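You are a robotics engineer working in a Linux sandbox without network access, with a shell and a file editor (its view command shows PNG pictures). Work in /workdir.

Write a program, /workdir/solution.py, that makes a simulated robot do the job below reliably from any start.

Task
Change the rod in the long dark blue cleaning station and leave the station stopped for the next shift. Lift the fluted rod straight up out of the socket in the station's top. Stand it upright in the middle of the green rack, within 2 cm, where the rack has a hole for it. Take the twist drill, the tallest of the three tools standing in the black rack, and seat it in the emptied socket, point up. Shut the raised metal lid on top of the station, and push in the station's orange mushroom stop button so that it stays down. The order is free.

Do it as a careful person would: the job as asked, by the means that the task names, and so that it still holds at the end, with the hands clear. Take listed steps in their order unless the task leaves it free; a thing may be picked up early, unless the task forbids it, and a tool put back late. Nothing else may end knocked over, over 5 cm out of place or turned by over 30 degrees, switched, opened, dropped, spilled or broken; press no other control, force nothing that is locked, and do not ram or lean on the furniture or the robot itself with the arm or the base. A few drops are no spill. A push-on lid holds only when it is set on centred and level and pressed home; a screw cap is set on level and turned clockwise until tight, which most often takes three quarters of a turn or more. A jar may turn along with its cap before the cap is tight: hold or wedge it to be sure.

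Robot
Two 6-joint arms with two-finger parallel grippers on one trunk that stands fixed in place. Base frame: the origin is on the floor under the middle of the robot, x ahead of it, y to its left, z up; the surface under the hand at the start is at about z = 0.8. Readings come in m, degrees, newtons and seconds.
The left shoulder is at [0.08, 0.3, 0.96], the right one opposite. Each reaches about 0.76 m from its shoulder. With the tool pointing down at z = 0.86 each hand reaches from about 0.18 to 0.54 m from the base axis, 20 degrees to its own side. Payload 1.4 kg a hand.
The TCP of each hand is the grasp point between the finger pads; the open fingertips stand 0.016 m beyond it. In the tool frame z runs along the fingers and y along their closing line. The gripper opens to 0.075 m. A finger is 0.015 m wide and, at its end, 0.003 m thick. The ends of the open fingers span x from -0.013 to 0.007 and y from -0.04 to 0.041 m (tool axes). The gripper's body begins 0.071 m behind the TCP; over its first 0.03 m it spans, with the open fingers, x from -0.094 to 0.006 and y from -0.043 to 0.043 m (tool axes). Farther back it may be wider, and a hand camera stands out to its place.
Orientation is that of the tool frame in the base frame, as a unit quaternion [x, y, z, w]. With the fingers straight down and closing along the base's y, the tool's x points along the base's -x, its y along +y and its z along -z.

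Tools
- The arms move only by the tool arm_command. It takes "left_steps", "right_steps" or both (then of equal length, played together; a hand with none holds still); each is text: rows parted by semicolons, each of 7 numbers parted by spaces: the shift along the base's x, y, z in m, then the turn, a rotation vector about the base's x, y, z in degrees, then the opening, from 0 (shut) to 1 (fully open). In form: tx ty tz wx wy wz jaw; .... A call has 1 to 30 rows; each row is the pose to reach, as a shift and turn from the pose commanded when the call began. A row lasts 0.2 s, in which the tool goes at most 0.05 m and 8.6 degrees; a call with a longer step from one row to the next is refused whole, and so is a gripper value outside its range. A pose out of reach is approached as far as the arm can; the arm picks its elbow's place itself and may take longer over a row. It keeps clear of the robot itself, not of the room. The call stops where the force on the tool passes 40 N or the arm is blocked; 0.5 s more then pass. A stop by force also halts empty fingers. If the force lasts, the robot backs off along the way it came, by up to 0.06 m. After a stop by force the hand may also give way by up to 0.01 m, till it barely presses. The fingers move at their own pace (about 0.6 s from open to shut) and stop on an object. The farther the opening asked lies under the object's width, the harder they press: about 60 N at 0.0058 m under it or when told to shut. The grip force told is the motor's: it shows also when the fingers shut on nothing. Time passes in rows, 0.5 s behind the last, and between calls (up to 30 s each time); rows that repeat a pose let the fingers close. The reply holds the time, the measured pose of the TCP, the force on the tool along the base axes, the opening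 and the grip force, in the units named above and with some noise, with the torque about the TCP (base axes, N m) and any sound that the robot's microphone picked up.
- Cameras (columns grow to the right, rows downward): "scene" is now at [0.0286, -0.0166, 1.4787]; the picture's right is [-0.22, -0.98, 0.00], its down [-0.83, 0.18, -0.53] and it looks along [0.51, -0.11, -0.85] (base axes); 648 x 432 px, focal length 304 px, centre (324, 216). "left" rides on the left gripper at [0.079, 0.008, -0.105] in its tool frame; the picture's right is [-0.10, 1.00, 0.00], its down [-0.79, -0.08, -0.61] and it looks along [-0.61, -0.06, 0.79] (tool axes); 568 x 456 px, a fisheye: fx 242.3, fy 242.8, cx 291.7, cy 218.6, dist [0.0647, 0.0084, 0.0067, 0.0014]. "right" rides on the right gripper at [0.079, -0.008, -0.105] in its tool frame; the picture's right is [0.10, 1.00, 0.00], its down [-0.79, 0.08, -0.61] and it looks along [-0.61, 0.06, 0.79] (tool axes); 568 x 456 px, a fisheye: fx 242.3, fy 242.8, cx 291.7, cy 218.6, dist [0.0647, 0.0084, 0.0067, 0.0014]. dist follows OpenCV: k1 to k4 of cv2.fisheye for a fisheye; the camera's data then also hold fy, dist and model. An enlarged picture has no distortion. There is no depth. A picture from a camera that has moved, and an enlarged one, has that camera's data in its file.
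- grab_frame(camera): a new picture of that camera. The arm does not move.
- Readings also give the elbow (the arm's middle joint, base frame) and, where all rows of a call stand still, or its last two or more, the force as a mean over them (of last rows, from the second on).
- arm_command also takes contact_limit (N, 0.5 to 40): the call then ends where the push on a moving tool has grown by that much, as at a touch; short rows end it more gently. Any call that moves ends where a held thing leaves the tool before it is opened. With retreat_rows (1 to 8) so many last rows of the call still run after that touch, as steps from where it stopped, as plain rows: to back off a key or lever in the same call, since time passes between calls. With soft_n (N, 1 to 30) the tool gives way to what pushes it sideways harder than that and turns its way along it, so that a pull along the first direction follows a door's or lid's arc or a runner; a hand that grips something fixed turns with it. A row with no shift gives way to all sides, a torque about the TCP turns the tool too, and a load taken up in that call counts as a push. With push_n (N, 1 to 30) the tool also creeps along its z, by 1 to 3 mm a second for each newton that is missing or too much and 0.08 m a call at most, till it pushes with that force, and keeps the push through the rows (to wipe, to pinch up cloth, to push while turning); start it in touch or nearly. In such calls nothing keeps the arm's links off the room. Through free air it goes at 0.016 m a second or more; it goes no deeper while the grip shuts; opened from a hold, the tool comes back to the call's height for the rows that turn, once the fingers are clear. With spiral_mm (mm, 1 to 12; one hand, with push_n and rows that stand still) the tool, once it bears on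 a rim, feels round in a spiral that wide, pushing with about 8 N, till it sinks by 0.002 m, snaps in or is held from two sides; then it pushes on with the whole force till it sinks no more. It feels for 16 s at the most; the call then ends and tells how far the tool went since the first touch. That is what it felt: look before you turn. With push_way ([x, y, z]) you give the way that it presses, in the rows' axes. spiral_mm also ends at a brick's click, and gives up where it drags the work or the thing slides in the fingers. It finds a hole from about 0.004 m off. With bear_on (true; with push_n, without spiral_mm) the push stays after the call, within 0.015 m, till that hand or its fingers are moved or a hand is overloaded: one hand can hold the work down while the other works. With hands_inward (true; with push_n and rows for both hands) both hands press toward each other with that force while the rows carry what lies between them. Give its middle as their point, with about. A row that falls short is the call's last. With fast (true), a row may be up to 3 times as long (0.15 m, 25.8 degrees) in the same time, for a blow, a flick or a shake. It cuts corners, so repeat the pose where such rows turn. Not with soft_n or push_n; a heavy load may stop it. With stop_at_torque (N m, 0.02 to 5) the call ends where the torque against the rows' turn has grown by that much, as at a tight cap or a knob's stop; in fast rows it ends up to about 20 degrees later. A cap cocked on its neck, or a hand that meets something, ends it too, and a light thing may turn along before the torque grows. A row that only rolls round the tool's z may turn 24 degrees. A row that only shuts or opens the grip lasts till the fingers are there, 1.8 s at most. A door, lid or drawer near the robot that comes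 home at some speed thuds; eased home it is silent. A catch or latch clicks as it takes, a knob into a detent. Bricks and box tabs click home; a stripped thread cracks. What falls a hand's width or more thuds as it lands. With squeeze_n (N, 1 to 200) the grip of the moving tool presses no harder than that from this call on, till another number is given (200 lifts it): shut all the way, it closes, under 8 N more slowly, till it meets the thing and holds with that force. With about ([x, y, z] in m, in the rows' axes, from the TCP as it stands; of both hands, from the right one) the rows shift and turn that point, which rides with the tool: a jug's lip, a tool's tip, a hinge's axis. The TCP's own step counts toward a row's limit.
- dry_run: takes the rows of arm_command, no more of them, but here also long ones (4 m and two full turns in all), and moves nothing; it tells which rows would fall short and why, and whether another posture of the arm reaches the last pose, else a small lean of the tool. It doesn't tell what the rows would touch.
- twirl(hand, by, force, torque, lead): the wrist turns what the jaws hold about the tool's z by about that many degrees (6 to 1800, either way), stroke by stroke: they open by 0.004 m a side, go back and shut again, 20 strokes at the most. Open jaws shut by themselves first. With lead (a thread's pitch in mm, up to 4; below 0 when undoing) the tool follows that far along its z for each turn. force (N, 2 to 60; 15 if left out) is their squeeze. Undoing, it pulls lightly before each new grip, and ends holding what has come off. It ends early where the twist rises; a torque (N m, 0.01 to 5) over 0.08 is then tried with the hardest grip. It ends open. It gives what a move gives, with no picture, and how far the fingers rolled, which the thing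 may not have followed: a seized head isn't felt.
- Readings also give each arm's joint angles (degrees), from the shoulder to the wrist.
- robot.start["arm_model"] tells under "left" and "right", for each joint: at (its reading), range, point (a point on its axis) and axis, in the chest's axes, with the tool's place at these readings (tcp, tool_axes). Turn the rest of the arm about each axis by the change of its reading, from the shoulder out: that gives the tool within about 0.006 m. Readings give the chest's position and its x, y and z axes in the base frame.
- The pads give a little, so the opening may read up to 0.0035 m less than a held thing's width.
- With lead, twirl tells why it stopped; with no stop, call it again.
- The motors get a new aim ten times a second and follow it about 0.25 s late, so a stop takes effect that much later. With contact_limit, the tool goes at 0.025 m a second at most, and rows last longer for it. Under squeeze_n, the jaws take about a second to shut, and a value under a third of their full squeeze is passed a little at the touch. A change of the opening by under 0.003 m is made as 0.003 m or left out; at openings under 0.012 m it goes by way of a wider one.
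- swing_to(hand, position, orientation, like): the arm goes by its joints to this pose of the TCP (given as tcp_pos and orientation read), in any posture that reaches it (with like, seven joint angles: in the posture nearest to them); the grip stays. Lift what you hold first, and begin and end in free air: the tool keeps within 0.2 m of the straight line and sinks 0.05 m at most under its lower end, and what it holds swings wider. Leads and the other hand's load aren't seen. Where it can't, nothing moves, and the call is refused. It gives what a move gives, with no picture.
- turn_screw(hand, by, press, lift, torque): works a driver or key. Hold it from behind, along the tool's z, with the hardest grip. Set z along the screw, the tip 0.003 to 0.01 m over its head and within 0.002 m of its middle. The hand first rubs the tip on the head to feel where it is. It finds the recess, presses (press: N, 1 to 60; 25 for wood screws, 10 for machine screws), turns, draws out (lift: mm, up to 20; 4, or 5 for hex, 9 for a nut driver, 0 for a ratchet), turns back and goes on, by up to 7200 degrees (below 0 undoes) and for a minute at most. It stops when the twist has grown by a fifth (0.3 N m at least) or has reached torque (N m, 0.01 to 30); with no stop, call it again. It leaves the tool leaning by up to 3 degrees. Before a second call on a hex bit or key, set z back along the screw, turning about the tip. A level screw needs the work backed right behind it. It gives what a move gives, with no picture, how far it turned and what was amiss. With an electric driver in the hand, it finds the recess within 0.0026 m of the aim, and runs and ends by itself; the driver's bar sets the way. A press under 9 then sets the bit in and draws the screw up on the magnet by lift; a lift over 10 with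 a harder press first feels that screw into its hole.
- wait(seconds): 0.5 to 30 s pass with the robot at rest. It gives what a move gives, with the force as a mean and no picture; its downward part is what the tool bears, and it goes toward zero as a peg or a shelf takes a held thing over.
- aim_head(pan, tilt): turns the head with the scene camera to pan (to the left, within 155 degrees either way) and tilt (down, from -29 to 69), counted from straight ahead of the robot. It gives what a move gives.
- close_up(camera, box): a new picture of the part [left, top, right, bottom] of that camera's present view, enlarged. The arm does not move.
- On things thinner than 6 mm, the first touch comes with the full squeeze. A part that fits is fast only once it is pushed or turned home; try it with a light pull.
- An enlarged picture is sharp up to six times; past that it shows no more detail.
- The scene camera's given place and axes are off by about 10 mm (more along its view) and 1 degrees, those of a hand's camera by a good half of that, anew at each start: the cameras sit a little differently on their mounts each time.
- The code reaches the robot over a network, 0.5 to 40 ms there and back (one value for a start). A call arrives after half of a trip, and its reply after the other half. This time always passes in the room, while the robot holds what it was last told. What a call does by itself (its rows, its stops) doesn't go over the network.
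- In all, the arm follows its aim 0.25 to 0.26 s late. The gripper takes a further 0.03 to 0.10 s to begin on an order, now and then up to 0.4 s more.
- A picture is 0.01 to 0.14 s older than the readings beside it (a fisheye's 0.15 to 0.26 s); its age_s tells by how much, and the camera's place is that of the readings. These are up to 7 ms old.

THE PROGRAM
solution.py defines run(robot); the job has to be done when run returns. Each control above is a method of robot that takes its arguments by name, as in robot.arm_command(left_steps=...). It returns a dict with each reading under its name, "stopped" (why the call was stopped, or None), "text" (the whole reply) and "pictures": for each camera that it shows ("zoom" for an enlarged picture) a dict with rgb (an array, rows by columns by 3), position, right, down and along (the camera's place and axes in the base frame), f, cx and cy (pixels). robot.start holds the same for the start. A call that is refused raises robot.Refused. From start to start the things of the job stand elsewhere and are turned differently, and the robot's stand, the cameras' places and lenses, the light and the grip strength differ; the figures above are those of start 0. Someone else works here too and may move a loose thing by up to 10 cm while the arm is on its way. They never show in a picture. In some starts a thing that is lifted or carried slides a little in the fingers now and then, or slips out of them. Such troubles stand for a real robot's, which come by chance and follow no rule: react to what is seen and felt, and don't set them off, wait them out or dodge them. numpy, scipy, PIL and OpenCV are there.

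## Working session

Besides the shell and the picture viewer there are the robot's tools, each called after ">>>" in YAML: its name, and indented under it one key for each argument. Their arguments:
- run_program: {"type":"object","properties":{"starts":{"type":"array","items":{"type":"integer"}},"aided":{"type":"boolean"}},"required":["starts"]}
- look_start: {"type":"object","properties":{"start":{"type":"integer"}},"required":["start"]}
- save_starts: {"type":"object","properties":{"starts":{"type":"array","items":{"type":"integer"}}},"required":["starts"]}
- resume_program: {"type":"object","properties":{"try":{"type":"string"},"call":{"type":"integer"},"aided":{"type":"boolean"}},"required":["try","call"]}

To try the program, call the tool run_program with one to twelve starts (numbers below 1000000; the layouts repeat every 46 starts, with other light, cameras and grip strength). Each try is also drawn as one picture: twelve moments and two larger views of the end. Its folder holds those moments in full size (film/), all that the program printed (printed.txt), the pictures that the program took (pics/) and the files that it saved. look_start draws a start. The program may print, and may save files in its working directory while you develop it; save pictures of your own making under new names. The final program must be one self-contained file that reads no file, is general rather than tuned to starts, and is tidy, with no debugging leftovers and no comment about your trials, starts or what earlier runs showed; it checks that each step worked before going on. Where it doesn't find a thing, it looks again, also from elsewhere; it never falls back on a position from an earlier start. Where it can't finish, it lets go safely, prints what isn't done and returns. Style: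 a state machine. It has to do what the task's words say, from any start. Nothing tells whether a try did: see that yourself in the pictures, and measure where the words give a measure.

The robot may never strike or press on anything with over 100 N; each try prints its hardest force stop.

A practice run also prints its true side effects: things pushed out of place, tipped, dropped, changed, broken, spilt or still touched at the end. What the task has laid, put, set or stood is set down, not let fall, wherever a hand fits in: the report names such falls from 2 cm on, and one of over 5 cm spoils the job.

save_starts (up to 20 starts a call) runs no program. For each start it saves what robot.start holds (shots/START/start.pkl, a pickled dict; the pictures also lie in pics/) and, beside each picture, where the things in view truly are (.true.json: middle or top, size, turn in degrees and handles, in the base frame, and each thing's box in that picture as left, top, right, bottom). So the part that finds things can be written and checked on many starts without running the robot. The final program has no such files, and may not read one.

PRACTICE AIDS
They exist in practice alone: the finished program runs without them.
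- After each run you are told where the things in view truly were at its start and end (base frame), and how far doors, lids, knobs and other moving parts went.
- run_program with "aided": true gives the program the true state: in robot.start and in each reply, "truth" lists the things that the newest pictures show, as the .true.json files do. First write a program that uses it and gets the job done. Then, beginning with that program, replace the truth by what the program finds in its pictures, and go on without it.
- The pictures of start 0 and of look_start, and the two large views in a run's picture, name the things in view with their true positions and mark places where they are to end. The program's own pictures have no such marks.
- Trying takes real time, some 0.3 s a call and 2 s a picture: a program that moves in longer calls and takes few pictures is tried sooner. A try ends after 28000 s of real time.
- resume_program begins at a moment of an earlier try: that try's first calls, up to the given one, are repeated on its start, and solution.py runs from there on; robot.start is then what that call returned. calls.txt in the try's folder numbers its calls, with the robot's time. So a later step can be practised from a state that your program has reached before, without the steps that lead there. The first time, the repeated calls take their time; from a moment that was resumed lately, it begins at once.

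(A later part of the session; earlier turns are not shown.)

```bash
cd /workdir; ls; ls runs; wc -l src/*.py dev/*.py; cat src/p1_core.py
```

```text
__pycache__
dev
kin.py
kin2.py
mont.py
pics
runs
shots
solution.py
src
start0
tab.py
tab2.py
004_start0
005_start1
006_start13
006_start2
006_start34
006_start6
007_start1
008_start1
009_start1
009_start2
010_start13
010_start6
011_start6
012_start12
012_start8
013_start12
013_start8
014_start0
014_start12
014_start20
014_start22
014_start25
014_start7
015_start1
015_start8
  204 src/p1_core.py
  139 src/p2_vision.py
  159 src/p2b_station.py
  169 src/p3_arm.py
   66 src/p4_plan.py
  286 src/p5_job.py
   35 dev/an1.py
   50 dev/an2.py
   25 dev/an3.py
   16 dev/an4.py
   35 dev/an5.py
   64 dev/base.py
   44 dev/fit1.py
   47 dev/harness.py
   57 dev/vis.py
   26 dev/walk.py
 1422 total
"""Changes the rod in the cleaning station, shuts its lid and presses its stop button."""
import copy
import itertools

import cv2
import numpy as np
from scipy import ndimage
from scipy.optimize import least_squares
from scipy.spatial.transform import Rotation

UP = np.array([0.0, 0.0, 1.0])
TABLE = 0.8

# The arm: shoulder, link lengths, joint ranges, stiffness (N m / rad) and friction as an angle.
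SHOULDER = np.array([0.06, 0.3, 0.96])
SHOULDER_OUT, UPPER_ARM, WRIST = 0.02, 0.264, 0.0738
FOREARM = np.array([-0.06, 0.0, 0.245])
HAND = np.array([0.044, 0.0, 0.1665])
JOINT_LOW = np.radians([-148, -88, 25, -88, -88, -118])
JOINT_HIGH = np.radians([148, 118, 175, 88, 88, 118])
STIFFNESS = np.array([80.0, 80.0, 80.0, 10.0, 10.0, 10.0])
FRICTION = np.radians([0.2, 0.6, 0.6, 0.5, 0.2, 0.25])
FULL_OPENING = 0.075


class Trouble(Exception):
    """A step did not work out."""


def unit(v):
    return v / np.linalg.norm(v, axis=-1, keepdims=True)


def turn(rotvec):
    return Rotation.from_rotvec(rotvec).as_matrix()


def rotvec(matrix):
    return Rotation.from_matrix(matrix).as_rotvec()


def spin(axis, angle):
    """The rotation about the x, y or z axis (0, 1, 2)."""
    i, j = (axis + 1) % 3, (axis + 2) % 3
    matrix = np.eye(3)
    matrix[i, i] = matrix[j, j] = np.cos(angle)
    matrix[j, i] = np.sin(angle)
    matrix[i, j] = -matrix[j, i]
    return matrix


def align(a, b):
    """The shortest rotation that takes direction a to direction b."""
    axis = np.cross(a, b)
    size = np.linalg.norm(axis)
    return turn(axis * np.arctan2(size, a @ b) / max(size, 1e-12))


def facing(heading, pitch):
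    """Tool axes for fingers that point along a heading, pitched below level (degrees)."""
    return spin(2, np.radians(heading)) @ spin(1, np.radians(90 + pitch))


def level(heading):
    return np.array([np.cos(np.radians(heading)), np.sin(np.radians(heading)), 0.0])


class Frame:
    """The place and axes of a thing."""

    def __init__(self, origin, axes=None):
        self.origin = np.array(origin, float)
        self.axes = np.eye(3) if axes is None else axes

    def __call__(self, local):
        return self.origin + np.asarray(local, float) @ self.axes.T

    def __mul__(self, other):
        return Frame(self(other.origin), self.axes @ other.axes)

    def local(self, points):
        return (np.asarray(points, float) - self.origin) @ self.axes

    def inverse(self):
        return Frame(self.local(np.zeros(3)), self.axes.T)

    def moved(self, change):
        """This frame shifted and turned along its own axes."""
        return self * Frame(change[:3], turn(change[3:]))

    def shifted(self, shift):
        return Frame(self.origin + shift, self.axes)

    @property
    def up(self):
        return self.axes[:, 2]


def chain(side, q):
    """The tool's frame, and each joint's place and axis at these joint angles."""
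    base = spin(2, q[0])
    first = SHOULDER * [1, side, 1]
    shoulder = first + base[:, 0] * SHOULDER_OUT
    elbow = shoulder + (base @ spin(1, q[1]))[:, 2] * UPPER_ARM
    wrist = elbow + base @ spin(1, q[1] + q[2]) @ FOREARM
    link = base @ spin(1, q[1] + q[2] + q[3])
    hand = wrist + link[:, 2] * WRIST
    axes = link @ spin(0, q[4]) @ spin(2, q[5])
    places = np.array([first, shoulder, elbow, wrist, hand, hand])
    hinges = np.array([UP, base[:, 1], base[:, 1], base[:, 1], link[:, 0], axes[:, 2]])
    return Frame(hand + axes @ HAND, axes), places, hinges


def jacobian(side, q, point):
    _, places, hinges = chain(side, q)
    return np.vstack([np.cross(hinges, point - places).T, hinges.T])


def solve(side, tool):
    """Joint angles for a tool pose, or None where the arm is too short."""
    hand = tool(-HAND) - SHOULDER * [1, side, 1]
    swivel = np.arctan2(hand[1], hand[0])
    local = spin(2, -swivel) @ tool.axes
    pitch = (np.arctan2(local[0, 2], local[2, 2]) + np.pi / 2) % (2 * np.pi) - np.pi / 2
    out = np.hypot(hand[0], hand[1]) - SHOULDER_OUT - WRIST * np.sin(pitch)
    rise = hand[2] - WRIST * np.cos(pitch)
    fore = np.linalg.norm(FOREARM)
    cosine = (out ** 2 + rise ** 2 - UPPER_ARM ** 2 - fore ** 2) / (2 * UPPER_ARM * fore)
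    if abs(cosine) > 1:
        return None
    bend = np.arccos(cosine)
    lean = np.arctan2(out, rise) - np.arctan2(fore * np.sin(bend), UPPER_ARM + fore * cosine)
    elbow = bend - np.arctan2(FOREARM[0], FOREARM[2])
    return np.array([swivel, lean, elbow, pitch - lean - elbow,
                     -np.arcsin(local[1, 2]), np.arctan2(local[1, 0], local[1, 1])])


def leeway(q):
    """Degrees left to the nearest joint limit."""
    return -90.0 if q is None else np.degrees(min((q - JOINT_LOW).min(), (JOINT_HIGH - q).min()))


class View:
    """A picture with the place and the lens of the camera that took it."""

    def __init__(self, picture):
        self.rgb = picture['rgb'].astype(np.float32)
        axes = np.array([picture['right'], picture['down'], picture['along']]).T
        self.camera = Frame(picture['position'], Rotation.from_matrix(axes).as_matrix())
        self.focal = np.array([picture['f'], picture.get('fy', picture['f'])])
        self.centre = np.array([picture['cx'], picture['cy']]) - 0.5
        self.bulge = np.array(picture['dist']) if picture.get('model') == 'fisheye' else None
        self.size = np.array(self.rgb.shape[1::-1])

    def bent(self, angle):
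        return angle * np.polyval(np.r_[self.bulge[::-1], 1.0], angle ** 2)

    def project(self, points):
        local = self.camera.local(points)
        if self.bulge is None:
            return local[..., :2] / np.maximum(local[..., 2:], 1e-6) * self.focal + self.centre
        off = np.linalg.norm(local[..., :2], axis=-1, keepdims=True) + 1e-12
        angle = np.minimum(np.arctan2(off, local[..., 2:]), 1.5)
        return local[..., :2] * self.bent(angle) / off * self.focal + self.centre

    def rays(self, pixels):
        flat = (np.asarray(pixels, float) - self.centre) / self.focal
        off = np.linalg.norm(flat, axis=-1, keepdims=True) + 1e-12
        if self.bulge is None:
            angle = np.arctan(off)
        else:
            table = np.linspace(0, 1.5, 600)
            angle = np.interp(off, self.bent(table), table)
        return np.concatenate([flat / off * np.sin(angle), np.cos(angle)], -1) @ self.camera.axes.T

    def meet(self, pixels, frame):
        """Where the rays of these pixels meet a frame's x-y plane, in that frame."""
        rays, eye = self.rays(pixels) @ frame.axes, frame.local(self.camera.origin)
        return eye - rays * eye[2] / rays[..., 2:]

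    def carried(self, motion):
        """The same picture, with the camera's place moved."""
        other = copy.copy(self)
        other.camera = motion * self.camera
        return other

    def box(self, points, least):
        """A square of the picture round these points, at least so many pixels wide."""
        pixels = self.project(points).reshape(-1, 2)
        low, high = np.clip(pixels.min(0), 0, self.size), np.clip(pixels.max(0), 0, self.size)
        half = np.minimum(max(least, (high - low).max()), self.size) / 2
        middle = np.clip((low + high) / 2, half, self.size - half)
        return [int(v) for v in np.r_[middle - half, middle + half]]

    def shows(self, pixels, border=2):
        inside = ((pixels > border) & (pixels < self.size - 1 - border)).all(-1)
        if self.bulge is not None:
            inside &= np.linalg.norm((pixels - self.centre) / self.focal, axis=-1) < 1.15
        return inside

    def sample(self, pixels):
        pixels = pixels.astype(np.float32)
        return cv2.remap(self.rgb, pixels[..., 0], pixels[..., 1], cv2.INTER_LINEAR,
                         borderMode=cv2.BORDER_REPLICATE)
```

```bash
cd /workdir; cat src/p2_vision.py src/p2b_station.py
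```

```text
# The racks: spacing, radius and depth of the holes, and the height of the top.
PITCH, HOLE_RADIUS, HOLE_DEPTH, RACK_TOP = 0.038, 0.006, 0.026, TABLE + 0.034


def circle(count):
    angles = np.arange(count) * 2 * np.pi / count
    return np.stack([np.cos(angles), np.sin(angles), np.zeros(count)], 1)


def overhead(view, frame, half, cell):
    """The picture laid onto a frame's x-y plane: colours, what the picture covers, and local places."""
    along = [np.arange(-h, h + cell / 2, cell) for h in np.broadcast_to(half, 2)]
    local = np.stack(np.meshgrid(*along, [0.0], indexing='ij'), -1)[:, :, 0]
    pixels = view.project(frame(local))
    return view.sample(pixels), view.shows(pixels), local


def peaks(score, apart, least):
    """Indices of the local maxima of a score, the best first."""
    found = np.argwhere((score == ndimage.maximum_filter(score, apart)) & (score > least))
    return found[np.argsort(-score[tuple(found.T)])]


def settle(frame, misses, spread, scale, guess=None):
    """The frame near this one that makes misses(frame) small; spread is how far it may be off."""
    hop = frame.inverse() * (guess or frame)
    fit = least_squares(lambda x: np.r_[misses(frame.moved(x * spread)), x * scale],
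                        np.r_[hop.origin, rotvec(hop.axes)] / spread, loss='soft_l1', f_scale=scale, max_nfev=40)
    return frame.moved(fit.x * spread)


def dark_spots(view, frame, half):
    """Hole-sized dark spots on a frame's plane: local places and the colour round each."""
    cell = 0.001
    colour, seen, local = overhead(view, frame, half, cell)
    shade = np.log(colour.max(-1) + 6)
    across, down = np.mgrid[-12:13, -12:13] * cell
    radius, angle = np.hypot(across, down) / HOLE_RADIUS, np.arctan2(down, across)

    def mean(image, mask):
        return cv2.filter2D(image, -1, (mask / mask.sum()).astype(np.float32))

    ring = (radius > 1.35) & (radius < 1.9)
    around = np.sort([mean(shade, ring & (np.cos(angle - k * np.pi / 4) > 0.9)) for k in range(8)], 0)
    score = (around[0] + around[1]) / 2 - mean(shade, radius < 0.65)
    found = tuple(peaks(score * ndimage.binary_erosion(seen, iterations=8), 15, 0.18)[:80].T)
    return local[found], mean(colour, ring)[found]


def greenness(colour):
    return (colour[..., 1] - np.maximum(colour[..., 0], colour[..., 2])) / (colour[..., 1] + 10)


def match_grid(spots, columns, rows, slack):
    """The best grid of holes among the spots: which spots, and their cells counted from the middle."""
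    best = (0.0, [], [])
    flat = spots[:, :2]
    for corner in flat:
        steps = flat - corner
        near = steps[np.abs(np.log(np.linalg.norm(steps, axis=1) / PITCH + 1e-9)) < slack]
        for a, b in itertools.permutations(near, 2):
            if (a[0] * b[1] - a[1] * b[0]) < np.cos(1.2 * slack) * np.linalg.norm(a) * np.linalg.norm(b):
                continue
            cells = steps @ np.linalg.inv([a, b])
            for tolerance in (0.2, 0.25, 0.2):
                whole = np.round(cells)
                hit = (np.linalg.norm(cells - whole, axis=1) < tolerance) & (np.abs(whole).max(1) <= 3)
                terms = np.c_[flat, np.ones(len(flat))]
                cells = terms @ np.linalg.lstsq(terms[hit], whole[hit], rcond=None)[0]
            worth = hit * (1 - 2 * np.linalg.norm(cells - whole, axis=1))
            for start in itertools.product(range(1 - columns, 1), range(1 - rows, 1)):
                index = whole - start
                inside = hit & (index >= 0).all(1) & (index < [columns, rows]).all(1)
                if worth[inside].sum() > best[0] and (np.ptp(index[inside], axis=0) == [columns - 1, rows - 1]).all():
                    best = (worth[inside].sum(), np.flatnonzero(inside), index[inside] - [(columns - 1) / 2, (rows - 1) / 2])
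    return best[1:]


class Rack:
    """A block with a grid of holes. Its frame lies in the middle of its top."""

    def __init__(self, name, rows, green):
        self.name, self.rows, self.green = name, rows, green
        self.holes = np.array([[i - 1, j - (rows - 1) / 2, 0] for i in range(3) for j in range(rows)]) * PITCH
        self.half = np.array([3, rows]) * PITCH / 2 + 0.001
        self.frame, self.tools, self.views = None, {}, []

    def find(self, view, near, half, slack, spread):
        """The rack's frame if the picture shows it within half of the frame near, else None."""
        spots, colours = dark_spots(view, near, half)
        spots = spots[(greenness(colours) > 0.1) == self.green]
        used, cells = match_grid(spots, 3, self.rows, slack)
        if len(used) < self.rows + 3:
            return None
        model, places = np.c_[cells * PITCH, np.zeros(len(cells))], spots[used]
        product = (model - model.mean(0)).T @ (places - places.mean(0))
        axes = spin(2, np.arctan2(product[0, 1] - product[1, 0], product[0, 0] + product[1, 1]))
        frame = Frame(near(places.mean(0) - axes @ model.mean(0)), near.axes @ axes)
        pixels = view.project(near(places))
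        frame = settle(frame, lambda f: (view.project(f(model)) - pixels).ravel(), spread, 1.0)
        misses = np.linalg.norm(view.meet(pixels, frame) - model, axis=1)
        return frame if np.median(misses) < 0.002 else None

    def centres(self, view, frame):
        """The empty holes that the picture shows plainly: which, and their middles in pixels."""
        spokes, radii = circle(32), np.linspace(0.3, 1.8, 46) * HOLE_RADIUS
        terms = np.c_[np.ones(32), spokes[:, :2], spokes[:, 0] ** 2 - 0.5, spokes[:, 0] * spokes[:, 1]]
        which, middles = [], []
        for index, middle in enumerate(self.holes):
            for _ in range(3):
                pixels = view.project(frame(middle + spokes[:, None] * radii[:, None]))
                shade = view.sample(pixels).max(-1)
                dark, light = np.median(shade[:, :8]), np.median(shade[:, -6:], 1)
                over = shade - (dark + light[:, None]) / 2
                last = np.clip(len(radii) - 1 - np.argmax(over[:, ::-1] < 0, 1), 0, len(radii) - 2)
                below, above = over[np.arange(32), last], over[np.arange(32), last + 1]
                rim = radii[last] + (radii[1] - radii[0]) * np.clip(below / (below - above - 1e-6), 0, 1)
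                weight = np.ones(32)
                for _ in range(6):
                    shape = np.linalg.lstsq(terms * weight[:, None], rim * weight, rcond=None)[0]
                    weight = 1 / (1 + ((rim - terms @ shape) / 0.0004) ** 2)
                middle = middle + np.clip([shape[1], shape[2], 0], -0.003, 0.003)
            if (view.shows(pixels[:, 30]).all() and weight.mean() > 0.8 and dark < 0.75 * np.median(light)
                    and abs(shape[0] / HOLE_RADIUS - 0.95) < 0.15 and np.abs(shape[3:]).max() < 0.002):
                which.append(index)
                middles.append(view.project(frame(middle)))
        return which, np.array(middles)

    def refine(self, view, frame, spread, least=4):
        """The frame fitted to the holes in the picture, or None if they don't bear it out."""
        fitted = frame
        for _ in range(2):
            which, pixels = self.centres(view, fitted)
            if len(which) < least:
                return None
            fitted = settle(frame, lambda f: (view.project(f(self.holes[which])) - pixels).ravel(), spread, 0.15)
        misses = np.linalg.norm(view.project(fitted(self.holes[which])) - pixels, axis=1)
        self.debug = (which, misses)
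        return fitted if np.median(misses) < view.focal[0] * 0.003 else None
# The station: height of its top, the ring round the socket, the stop button with its disc, and the
# socket's place as seen from that button along the station's own axes.
STATION_TOP = TABLE + 0.0775
RING_RADIUS, RING_WALL, SOCKET_DEPTH = 0.0128, 0.0004, 0.0215
DISC_RADIUS, CAP_RADIUS, CAP_HEIGHT, CAP_TRAVEL = 0.036, 0.0213, 0.029, 0.006
BUTTON_TO_SOCKET = np.array([0.046, 0.398, 0.0])

# Colour blends that tell a thing from its surroundings.
GREY_ON_BLUE = np.array([1.0, 0.0, -0.75])
YELLOW = np.array([0.3, 0.7, -1.0])
ORANGE = np.array([1.0, -1.0, 0.0])


def outward(view, points, tangents):
    """Pixels of points on an outline, and the outline's normals there."""
    pixels = view.project(points)
    along = unit(view.project(points + 1e-4 * tangents) - pixels)
    return pixels, along[..., ::-1] * [-1, 1]


def slopes(view, pixels, normals, reach):
    """How the colour changes across an outline, in half pixels out to the reach on both sides."""
    offsets = np.arange(-reach - 3, reach + 3.1, 0.5)
    across = pixels[:, None] + normals[:, None] * offsets[:, None]
    strip = np.mean([view.sample(across + k * normals[:, None, ::-1] * [-1, 1]) for k in (-1, 0, 1)], 0)
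    return offsets[6:-6], 2 * ndimage.gaussian_filter1d(strip, 2.0, axis=1, order=1)[:, 6:-6]


def crest(offsets, strength):
    """Where each row of strengths peaks, finer than its samples, and how high; zero for a peak at its end."""
    rows, top = np.arange(len(strength)), strength.argmax(1)
    inner = np.clip(top, 1, len(offsets) - 2)
    before, peak, after = (strength[rows, inner + k] for k in (-1, 0, 1))
    shift = 0.5 * (after - before) / np.maximum(2 * peak - before - after, 1e-6)
    return offsets[inner] + np.clip(shift, -1, 1) * (offsets[1] - offsets[0]), peak * (top == inner)


def fit_disc(view, frame, radius, contrast, reach, spread):
    """Fits a flat disc to its outline. Gives its frame and the share of the outline that was seen.

    The search goes by reach across, up and along the line of sight; contrast rates a colour change outward.
    """
    rim = circle(72) * radius
    rim[rim @ frame.local(view.camera.origin) > 0, 2] = -RING_WALL
    sight = unit(frame.origin - view.camera.origin)
    across = unit(np.cross(frame.up, sight))
    pixel = np.linalg.norm(frame.origin - view.camera.origin) / view.focal[0]
    blur = max(1.2, max(reach[:2]) / pixel / 25)
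    steps = np.array([1, 1, 0.7 * np.linalg.norm(frame.origin - view.camera.origin) / radius]) * pixel * blur
    counts = (np.array(reach) / steps).astype(int)
    shifts = np.stack(np.meshgrid(*[np.arange(-n, n + 1) for n in counts]), -1).reshape(-1, 3) * steps
    shifts = shifts @ [across, np.cross(sight, across), sight]
    pixels, normals = outward(view, frame(rim), np.cross(frame.up, frame(rim) - frame.origin) / radius)
    normals *= np.sign(np.sum(normals * (pixels - view.project(frame.origin))))
    smooth = copy.copy(view)
    smooth.rgb = cv2.GaussianBlur(view.rgb, (0, 0), blur)
    scores = []
    for some in np.array_split(shifts, len(shifts) // 5000 + 1):
        trial = view.project(frame(rim) + some[:, None])
        change = smooth.sample(trial + normals * blur) - smooth.sample(trial - normals * blur)
        scores.append(np.sqrt(np.maximum(contrast(change), 0) * view.shows(trial)).mean(1))
    fitted = frame.shifted(shifts[np.argmax(np.concatenate(scores))])
    for window in (2 * blur + 2, 3, 2.5):
        pixels = view.project(fitted(rim))
        offsets, change = slopes(view, pixels, normals, window)
        offset, strength = crest(offsets, contrast(change))
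        seen = view.shows(pixels) & (strength > max(1.0, 0.15 * np.percentile(strength, 80)))
        found = pixels + normals * offset[:, None]

        def misses(trial):
            return np.sum((view.project(trial(rim)) - found) * normals, 1)[seen]

        fitted = settle(frame, misses, spread, 0.4, fitted)
    return fitted, np.sum(np.abs(misses(fitted)) < 0.8) / len(rim)


def ring_contrast(change):
    return -change @ GREY_ON_BLUE + 0.3 * np.linalg.norm(change, axis=-1)


def find_ring(view, near, half, spread):
    """The frame of the socket's ring within half of the frame near, or None."""
    cell = 0.001
    colour, seen, local = overhead(view, near, half, cell)
    across, down = np.mgrid[-20:21, -20:21] * cell
    radius, angle = np.hypot(across, down) / RING_RADIUS, np.arctan2(down, across)
    grey = (colour @ GREY_ON_BLUE).astype(np.float32)
    steps = []
    for k in range(8):
        sector = np.cos(angle - k * np.pi / 4) > 0.9
        inner, outer = sector & (abs(radius - 0.75) < 0.13), sector & (abs(radius - 1.35) < 0.2)
        steps.append(cv2.filter2D(grey, -1, (inner / inner.sum() - outer / outer.sum()).astype(np.float32)))
    score = np.sort(steps, 0)[1:4].mean(0) * seen
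    fits = [fit_disc(view, Frame(near(local[tuple(index)]), near.axes), RING_RADIUS, ring_contrast,
                     (0.002, 0.002, 0.02), spread) for index in peaks(score, 15, 5)[:3]]
    frame, share = max(fits, key=lambda fit: fit[1], default=(None, 0))
    return frame if share > 0.6 else None


def find_button(view, near, half, spread):
    """The frame of the yellow disc under the orange stop button within half of the frame near, or None."""
    cell = 0.003
    colour, seen, local = overhead(view, near, half, cell)
    red, green, blue = np.moveaxis(colour + 1, -1, 0)
    radius = np.hypot(*np.mgrid[-20:21, -20:21]) * cell

    def share(mask, low, high):
        ring = (radius >= low) & (radius < high)
        return cv2.filter2D((mask & seen).astype(np.float32), -1, (ring / ring.sum()).astype(np.float32))

    score = (share((blue < 0.8 * green) & (green > 0.75 * red) & (red > 0.8 * green) & (green > 90), 0.02, 0.035)
             * share(blue > 1.1 * red, 0.042, 0.052)
             * (share((red > 1.2 * green) & (red > 1.4 * blue) & (red > 110), 0, 0.06) > 0.04))
    for index in peaks(score, 15, 0.15)[:2]:
        frame, part = fit_disc(view, Frame(near(local[tuple(index)]), near.axes), DISC_RADIUS,
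                               lambda change: -change @ YELLOW, (0.012, 0.012, 0.03), spread)
        if part > 0.45:
            return frame
    return None


def cap_height(view, disc):
    """How high the top of the orange cap stands over its disc, from the cap's far outline."""
    rim = circle(48) * CAP_RADIUS
    rim = rim[rim @ unit(disc.local(view.camera.origin) * [1, 1, 0]) < -0.5 * CAP_RADIUS]
    heights = np.arange(0.012, 0.036, 0.0002)
    orange = view.sample(view.project(disc(rim + heights[:, None, None] * UP))) @ ORANGE
    return heights[np.argmin(ndimage.gaussian_filter1d(orange.mean(1), 2, order=1))]


def station_turn(view, button):
    """The station's turn about the vertical, from the front edge of its blue body."""
    near = Frame(button + [-0.05, 0.3, 0])
    colour, seen, local = overhead(view, near, (0.2, 0.3), 0.004)
    blue = (colour[..., 2] > 1.45 * colour[..., 0] + 4) & (colour[..., 2] > colour[..., 1]) & seen
    blue = ndimage.binary_opening(blue, np.ones((3, 3)))
    front = local[blue.argmax(0), np.arange(blue.shape[1])][blue.any(0)]
    if len(front) < 40:
        return 0.0
    gap = len(front) // 2
    steps = front[gap:] - front[:-gap]
    return -np.median(np.arctan2(steps[:, 0], steps[:, 1]))


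FINGERTIPS = np.array([[0.004, -0.039, 0.016], [0.004, 0.039, 0.016]])


def find_fingertips(shade, middle):
    """Pixels of the open fingertips left and right of a column, where shade is 1 for the ground; or None."""
    labels, _ = ndimage.label(ndimage.binary_opening(shade < 0.65, np.ones((3, 3))))
    lower = labels[-len(labels) // 3:]
    sizes = np.bincount(lower.ravel(), minlength=labels.max() + 1)
    rows, columns = np.nonzero((labels > 0) & (sizes[labels] > 500))
    tips = []
    for side in (columns < middle, columns > middle):
        if not side.any():
            return None
        tips.append([columns[side & (rows <= rows[side].min() + 3)].mean(), rows[side].min()])
    return np.array(tips)
```

```bash
cd /workdir; cat src/p3_arm.py src/p4_plan.py
```

```text
class Rig:
    """The robot with its latest readings, what it has heard, and its head camera."""

    def __init__(self, robot):
        self.robot = robot
        self.readings = dict(robot.start)
        self.sounds = []

    def call(self, name, **arguments):
        try:
            reply = getattr(self.robot, name)(**arguments)
        except self.robot.Refused as refusal:
            raise Trouble(f'{name} was refused: {refusal}') from refusal
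        self.readings.update(reply)
        self.sounds += [line for line in reply['text'].splitlines() if line.startswith('heard')]
        return reply

    def heard(self, sound):
        return any(sound in line for line in self.sounds)

    def picture(self, camera, box=None):
        if box is None:
            return View(self.call('grab_frame', camera=camera)['pictures'][camera])
        return View(self.call('close_up', camera=camera, box=box)['pictures']['zoom'])

    def head(self, pan, tilt):
        self.call('aim_head', pan=float(pan), tilt=float(tilt))
        return self.picture('scene')


class Arm:
    """One arm with its camera. Poses are true ones, as far as the camera has told the errors of the readings."""

    def __init__(self, rig, name):
        self.rig, self.name = rig, name
        self.side = 1 if name == 'left' else -1
        self.signs = np.array([-self.side, 1, 1, 1, -self.side, -self.side])
        self.bias = np.zeros(6)
        self.mount = np.zeros(3)
        self.evidence = []
        self.aim = self.read()
        self.opening = FULL_OPENING
        self.lens = View(rig.robot.start['pictures'][name]).carried(self.tool().inverse())

    def read(self):
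        """The motors' angles, sharpened by the finer reading of the TCP."""
        told = np.array(self.rig.readings[self.name + '_joint angles'])[[0, 1, 3, 4, 5, 6]]
        q = np.radians(told - [0, 0, 0, 0, 90, 0]) * self.signs
        tcp = chain(self.side, q)[0].origin
        shifts = jacobian(self.side, q, tcp)[:3]
        miss = self.rig.readings[self.name + '_tcp_pos'] - tcp
        return q + shifts.T @ np.linalg.solve(shifts @ shifts.T + 0.01 * np.eye(3), miss)

    def joints(self):
        return self.read() + self.bias

    def tool(self, q=None):
        return chain(self.side, self.joints() if q is None else q)[0]

    def width(self):
        return self.rig.readings[self.name + '_grip_width']

    def look(self, points=None, least=95):
        """A picture from the hand, enlarged round the points if there are any."""
        tool = self.tool() * Frame(self.mount)
        box = None if points is None else self.lens.carried(tool).box(points, least)
        return self.rig.picture(self.name, box).carried(tool * self.tool(self.read()).inverse())

    def find_camera(self):
        """Looks at the open fingertips against the ceiling, to tell where the camera really sits."""
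        shade = 0
        for index, (swivel, wrist) in enumerate([(40, -15), (40, -27), (30, -5), (50, -35), (20, -20)]):
            self.swing(np.radians([swivel * self.side, -20, 100, wrist, 0, 0]))
            tool = self.tool()
            view = self.look(tool(FINGERTIPS * [1, 1.5, 1]))
            bright = cv2.GaussianBlur(view.rgb.max(-1), (0, 0), 0.7)
            shade = np.maximum(shade, bright / np.percentile(bright[:len(bright) // 2], 25))
            tips = find_fingertips(shade, view.project(tool(FINGERTIPS.mean(0)))[0]) if index else None
            if tips is not None:
                fit = least_squares(lambda shift: (view.project(tool(FINGERTIPS - shift)) - tips).ravel(), np.zeros(3))
                if np.abs(fit.fun).max() < 4 and np.linalg.norm(fit.x) < 0.045:
                    self.mount = fit.x
                    return
        raise Trouble(f'the {self.name} fingertips were not made out')

    def learn(self, frame, height):
        """Works a level thing of known height, just seen, into the joints' errors; gives its frame anew."""
        held = self.tool().inverse() * frame
        moves = jacobian(self.side, self.joints(), frame.origin)[[4, 3, 2]] * [[1], [-1], [1]]
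        misses = np.r_[-frame.up[:2], height - frame.origin[2]] + moves @ self.bias
        self.evidence.append(np.c_[moves, misses] / [[0.008], [0.008], [0.002]])
        rows = np.vstack(self.evidence + [np.c_[np.diag(1 / np.radians([1, 1, 1, 2, 2, 2])), np.zeros(6)]])
        self.bias = np.linalg.lstsq(rows[:, :6], rows[:, 6], rcond=None)[0]
        return self.tool() * held

    def play(self, aims, **options):
        """Sends these motor aims as rows, split where a step is too long. Tells why it stopped, if it did."""
        rows = []
        for last, aim in zip([self.aim] + aims, aims):
            for parts in itertools.count(1):
                steps = [last + (aim - last) * k / parts for k in range(parts + 1)]
                hops = [self.tool(a).inverse() * self.tool(b) for a, b in zip(steps, steps[1:])]
                if all(np.linalg.norm(h.origin) < 0.045 and np.linalg.norm(rotvec(h.axes)) < 0.14 for h in hops):
                    break
            rows += steps[1:]
        for first in range(0, len(rows), 30):
            start, batch = self.tool(self.aim), rows[first:first + 30]
            table = [[*(tool.origin - start.origin), *np.degrees(rotvec(tool.axes @ start.axes.T)),
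                      self.opening / FULL_OPENING] for tool in map(self.tool, batch)]
            text = '; '.join(' '.join(f'{value:.6f}' for value in row) for row in table)
            stopped = self.rig.call('arm_command', **{self.name + '_steps': text}, **options)['stopped']
            self.aim = self.read() if stopped else batch[-1]
            if stopped:
                return stopped
        return None

    def follow(self, path, **options):
        """Takes the joints along a path, each motor's aim ahead of it by the joint's friction."""
        at, aim, aims = self.joints(), self.aim, []
        for q in path:
            moving = np.abs(q - at) > 0.002
            aim = np.where(moving, q - self.bias + FRICTION * np.sign(q - at), aim)
            at = np.where(moving, q, at)
            aims.append(aim)
        stopped = self.play(aims + [aim], **options)
        if stopped:
            raise Trouble(f'the {self.name} arm was stopped: {stopped}')

    def nudge(self, change):
        """Turns the joints by a little. A joint that stuck the last time is urged harder."""
        q, way = self.read(), np.sign(change)
        lead = way * np.clip(way * (self.aim - q), 0.7 * FRICTION, 2.2 * FRICTION)
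        aim = np.where(np.abs(change) > 0.0007, q + change + lead, self.aim)
        return self.play([aim, aim])

    def reach(self, tool):
        q = solve(self.side, tool)
        if q is None or leeway(q - self.bias) < 0.5:
            raise Trouble(f'the {self.name} arm cannot reach {np.round(tool.origin, 3)}')
        return q

    def line(self, goal, step=0.02, **options):
        """Moves the tool along a straight line."""
        start = self.tool()
        hop = start.inverse() * goal
        change = np.r_[hop.origin, rotvec(hop.axes)]
        count = int(max(np.linalg.norm(change[:3]) / step, np.linalg.norm(change[3:]) / 0.09)) + 1
        self.follow([self.reach(start.moved(change * k / count)) for k in range(1, count + 1)], **options)

    def swing(self, *goals):
        """Moves all joints evenly to each set of angles in turn, easing in and out."""
        path = []
        for start, goal in zip((self.joints(),) + goals, goals):
            count = int(np.abs(goal - start).max() / 0.07) + 2
            path += [start + (goal - start) * (1 - np.cos(np.pi * k / count)) / 2 for k in range(1, count + 1)]
        self.follow(path)

    def grip(self, opening):
        self.opening = opening
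        self.play([self.aim] * 5)

    def anchor(self, q):
        """Swings to these motor angles by the robot's own planner, which makes the aim known exactly."""
        tool = self.tool(q)
        told = np.degrees(q * self.signs) + [0, 0, 0, 0, 90, 0]
        self.rig.call('swing_to', hand=self.name, position=tool.origin.tolist(),
                      orientation=Rotation.from_matrix(tool.axes).as_quat().tolist(),
                      like=np.insert(told, 2, 0.0).tolist())
        self.aim = q.copy()
ROD_RADIUS, ROD_LENGTH, DRILL_LENGTH = 0.005, 0.1, 0.089
GRIP_BELOW_TOP = 0.012

# Balls (x, y, z, radius in the tool frame) that cover the camera, its stalk and the gripper's underside.
HAND_BALLS = np.array([[0.085, 0, -0.113, 0.017], [0.06, 0, -0.11, 0.012], [0.035, 0, -0.11, 0.012],
                       *([-0.005, y, -0.085, 0.02] for y in (-0.045, -0.015, 0.015, 0.045)),
                       *([-0.005, y, -0.045, 0.014] for y in (-0.025, 0.025)),
                       [-0.03, 0, -0.13, 0.04], [-0.044, 0, -0.19, 0.04]])


def grasp(length, pitch):
    """The frame of a rod's foot in the tool frame, when the rod is held near its top by fingers of this pitch."""
    axes = facing(0, pitch).T
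    return Frame(-(length - GRIP_BELOW_TOP) * axes[:, 2], axes)


def headed(frame, heading):
    """The frame with the same place and up, and its x along a heading."""
    return Frame(frame.origin, align(UP, frame.up) @ spin(2, np.radians(heading)))


def bearing(side, point):
    """The heading from a shoulder to a point."""
    return np.degrees(np.arctan2(point[1] - SHOULDER[1] * side, point[0] - SHOULDER[0]))


def folded(swivel):
    return np.r_[swivel, np.radians([-20, 115, 50, 0, 0])]


def block(frame, low, high):
    return frame, np.array(low), np.array(high)


def post(place, height):
    return block(Frame(place), [-ROD_RADIUS, -ROD_RADIUS, 0], [ROD_RADIUS, ROD_RADIUS, height])


def clearance(tool, blocks, balls=HAND_BALLS):
    """The least distance from the balls on the tool to the blocks."""
    centres = tool(balls[:, :3])
    gaps = [np.linalg.norm(np.maximum(np.maximum(low - frame.local(centres), frame.local(centres) - high), 0), axis=1)
            for frame, low, high in blocks]
    return (np.min(gaps, 0) - balls[:, 3]).min()


def best_heading(arm, mouth, held, heights, blocks, posts=()):
    """The best heading for working a rod at a hole, with its score: under zero where none will do.

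    The foot goes through these heights over the hole's mouth; posts are things that should not hide it.
    """
    best = (-99.0, 0.0)
    for heading in bearing(arm.side, mouth.origin) + np.arange(-125, 126, 2.5):
        tools = [headed(mouth.shifted(height * UP), heading) * held.inverse() for height in heights]
        joints = [solve(arm.side, tool) for tool in tools]
        if any(q is None for q in joints):
            continue
        room = min(leeway(q - arm.bias) for q in joints)
        gap = min(clearance(tool, blocks) for tool in tools)
        score = min(room - 2, 1000 * gap - 3, 10) + min(gap, 0.04) * 50 - abs(joints[0][4])
        for place in posts:
            ahead, beside, _ = headed(mouth, heading).local(place)
            if abs(ahead) < 0.13:
                score -= max(0.0, 1 - abs(beside) / (0.025 if ahead < 0 else 0.02)) * (8 if ahead < 0 else 3)
        best = max(best, (score, heading))
    return best
```

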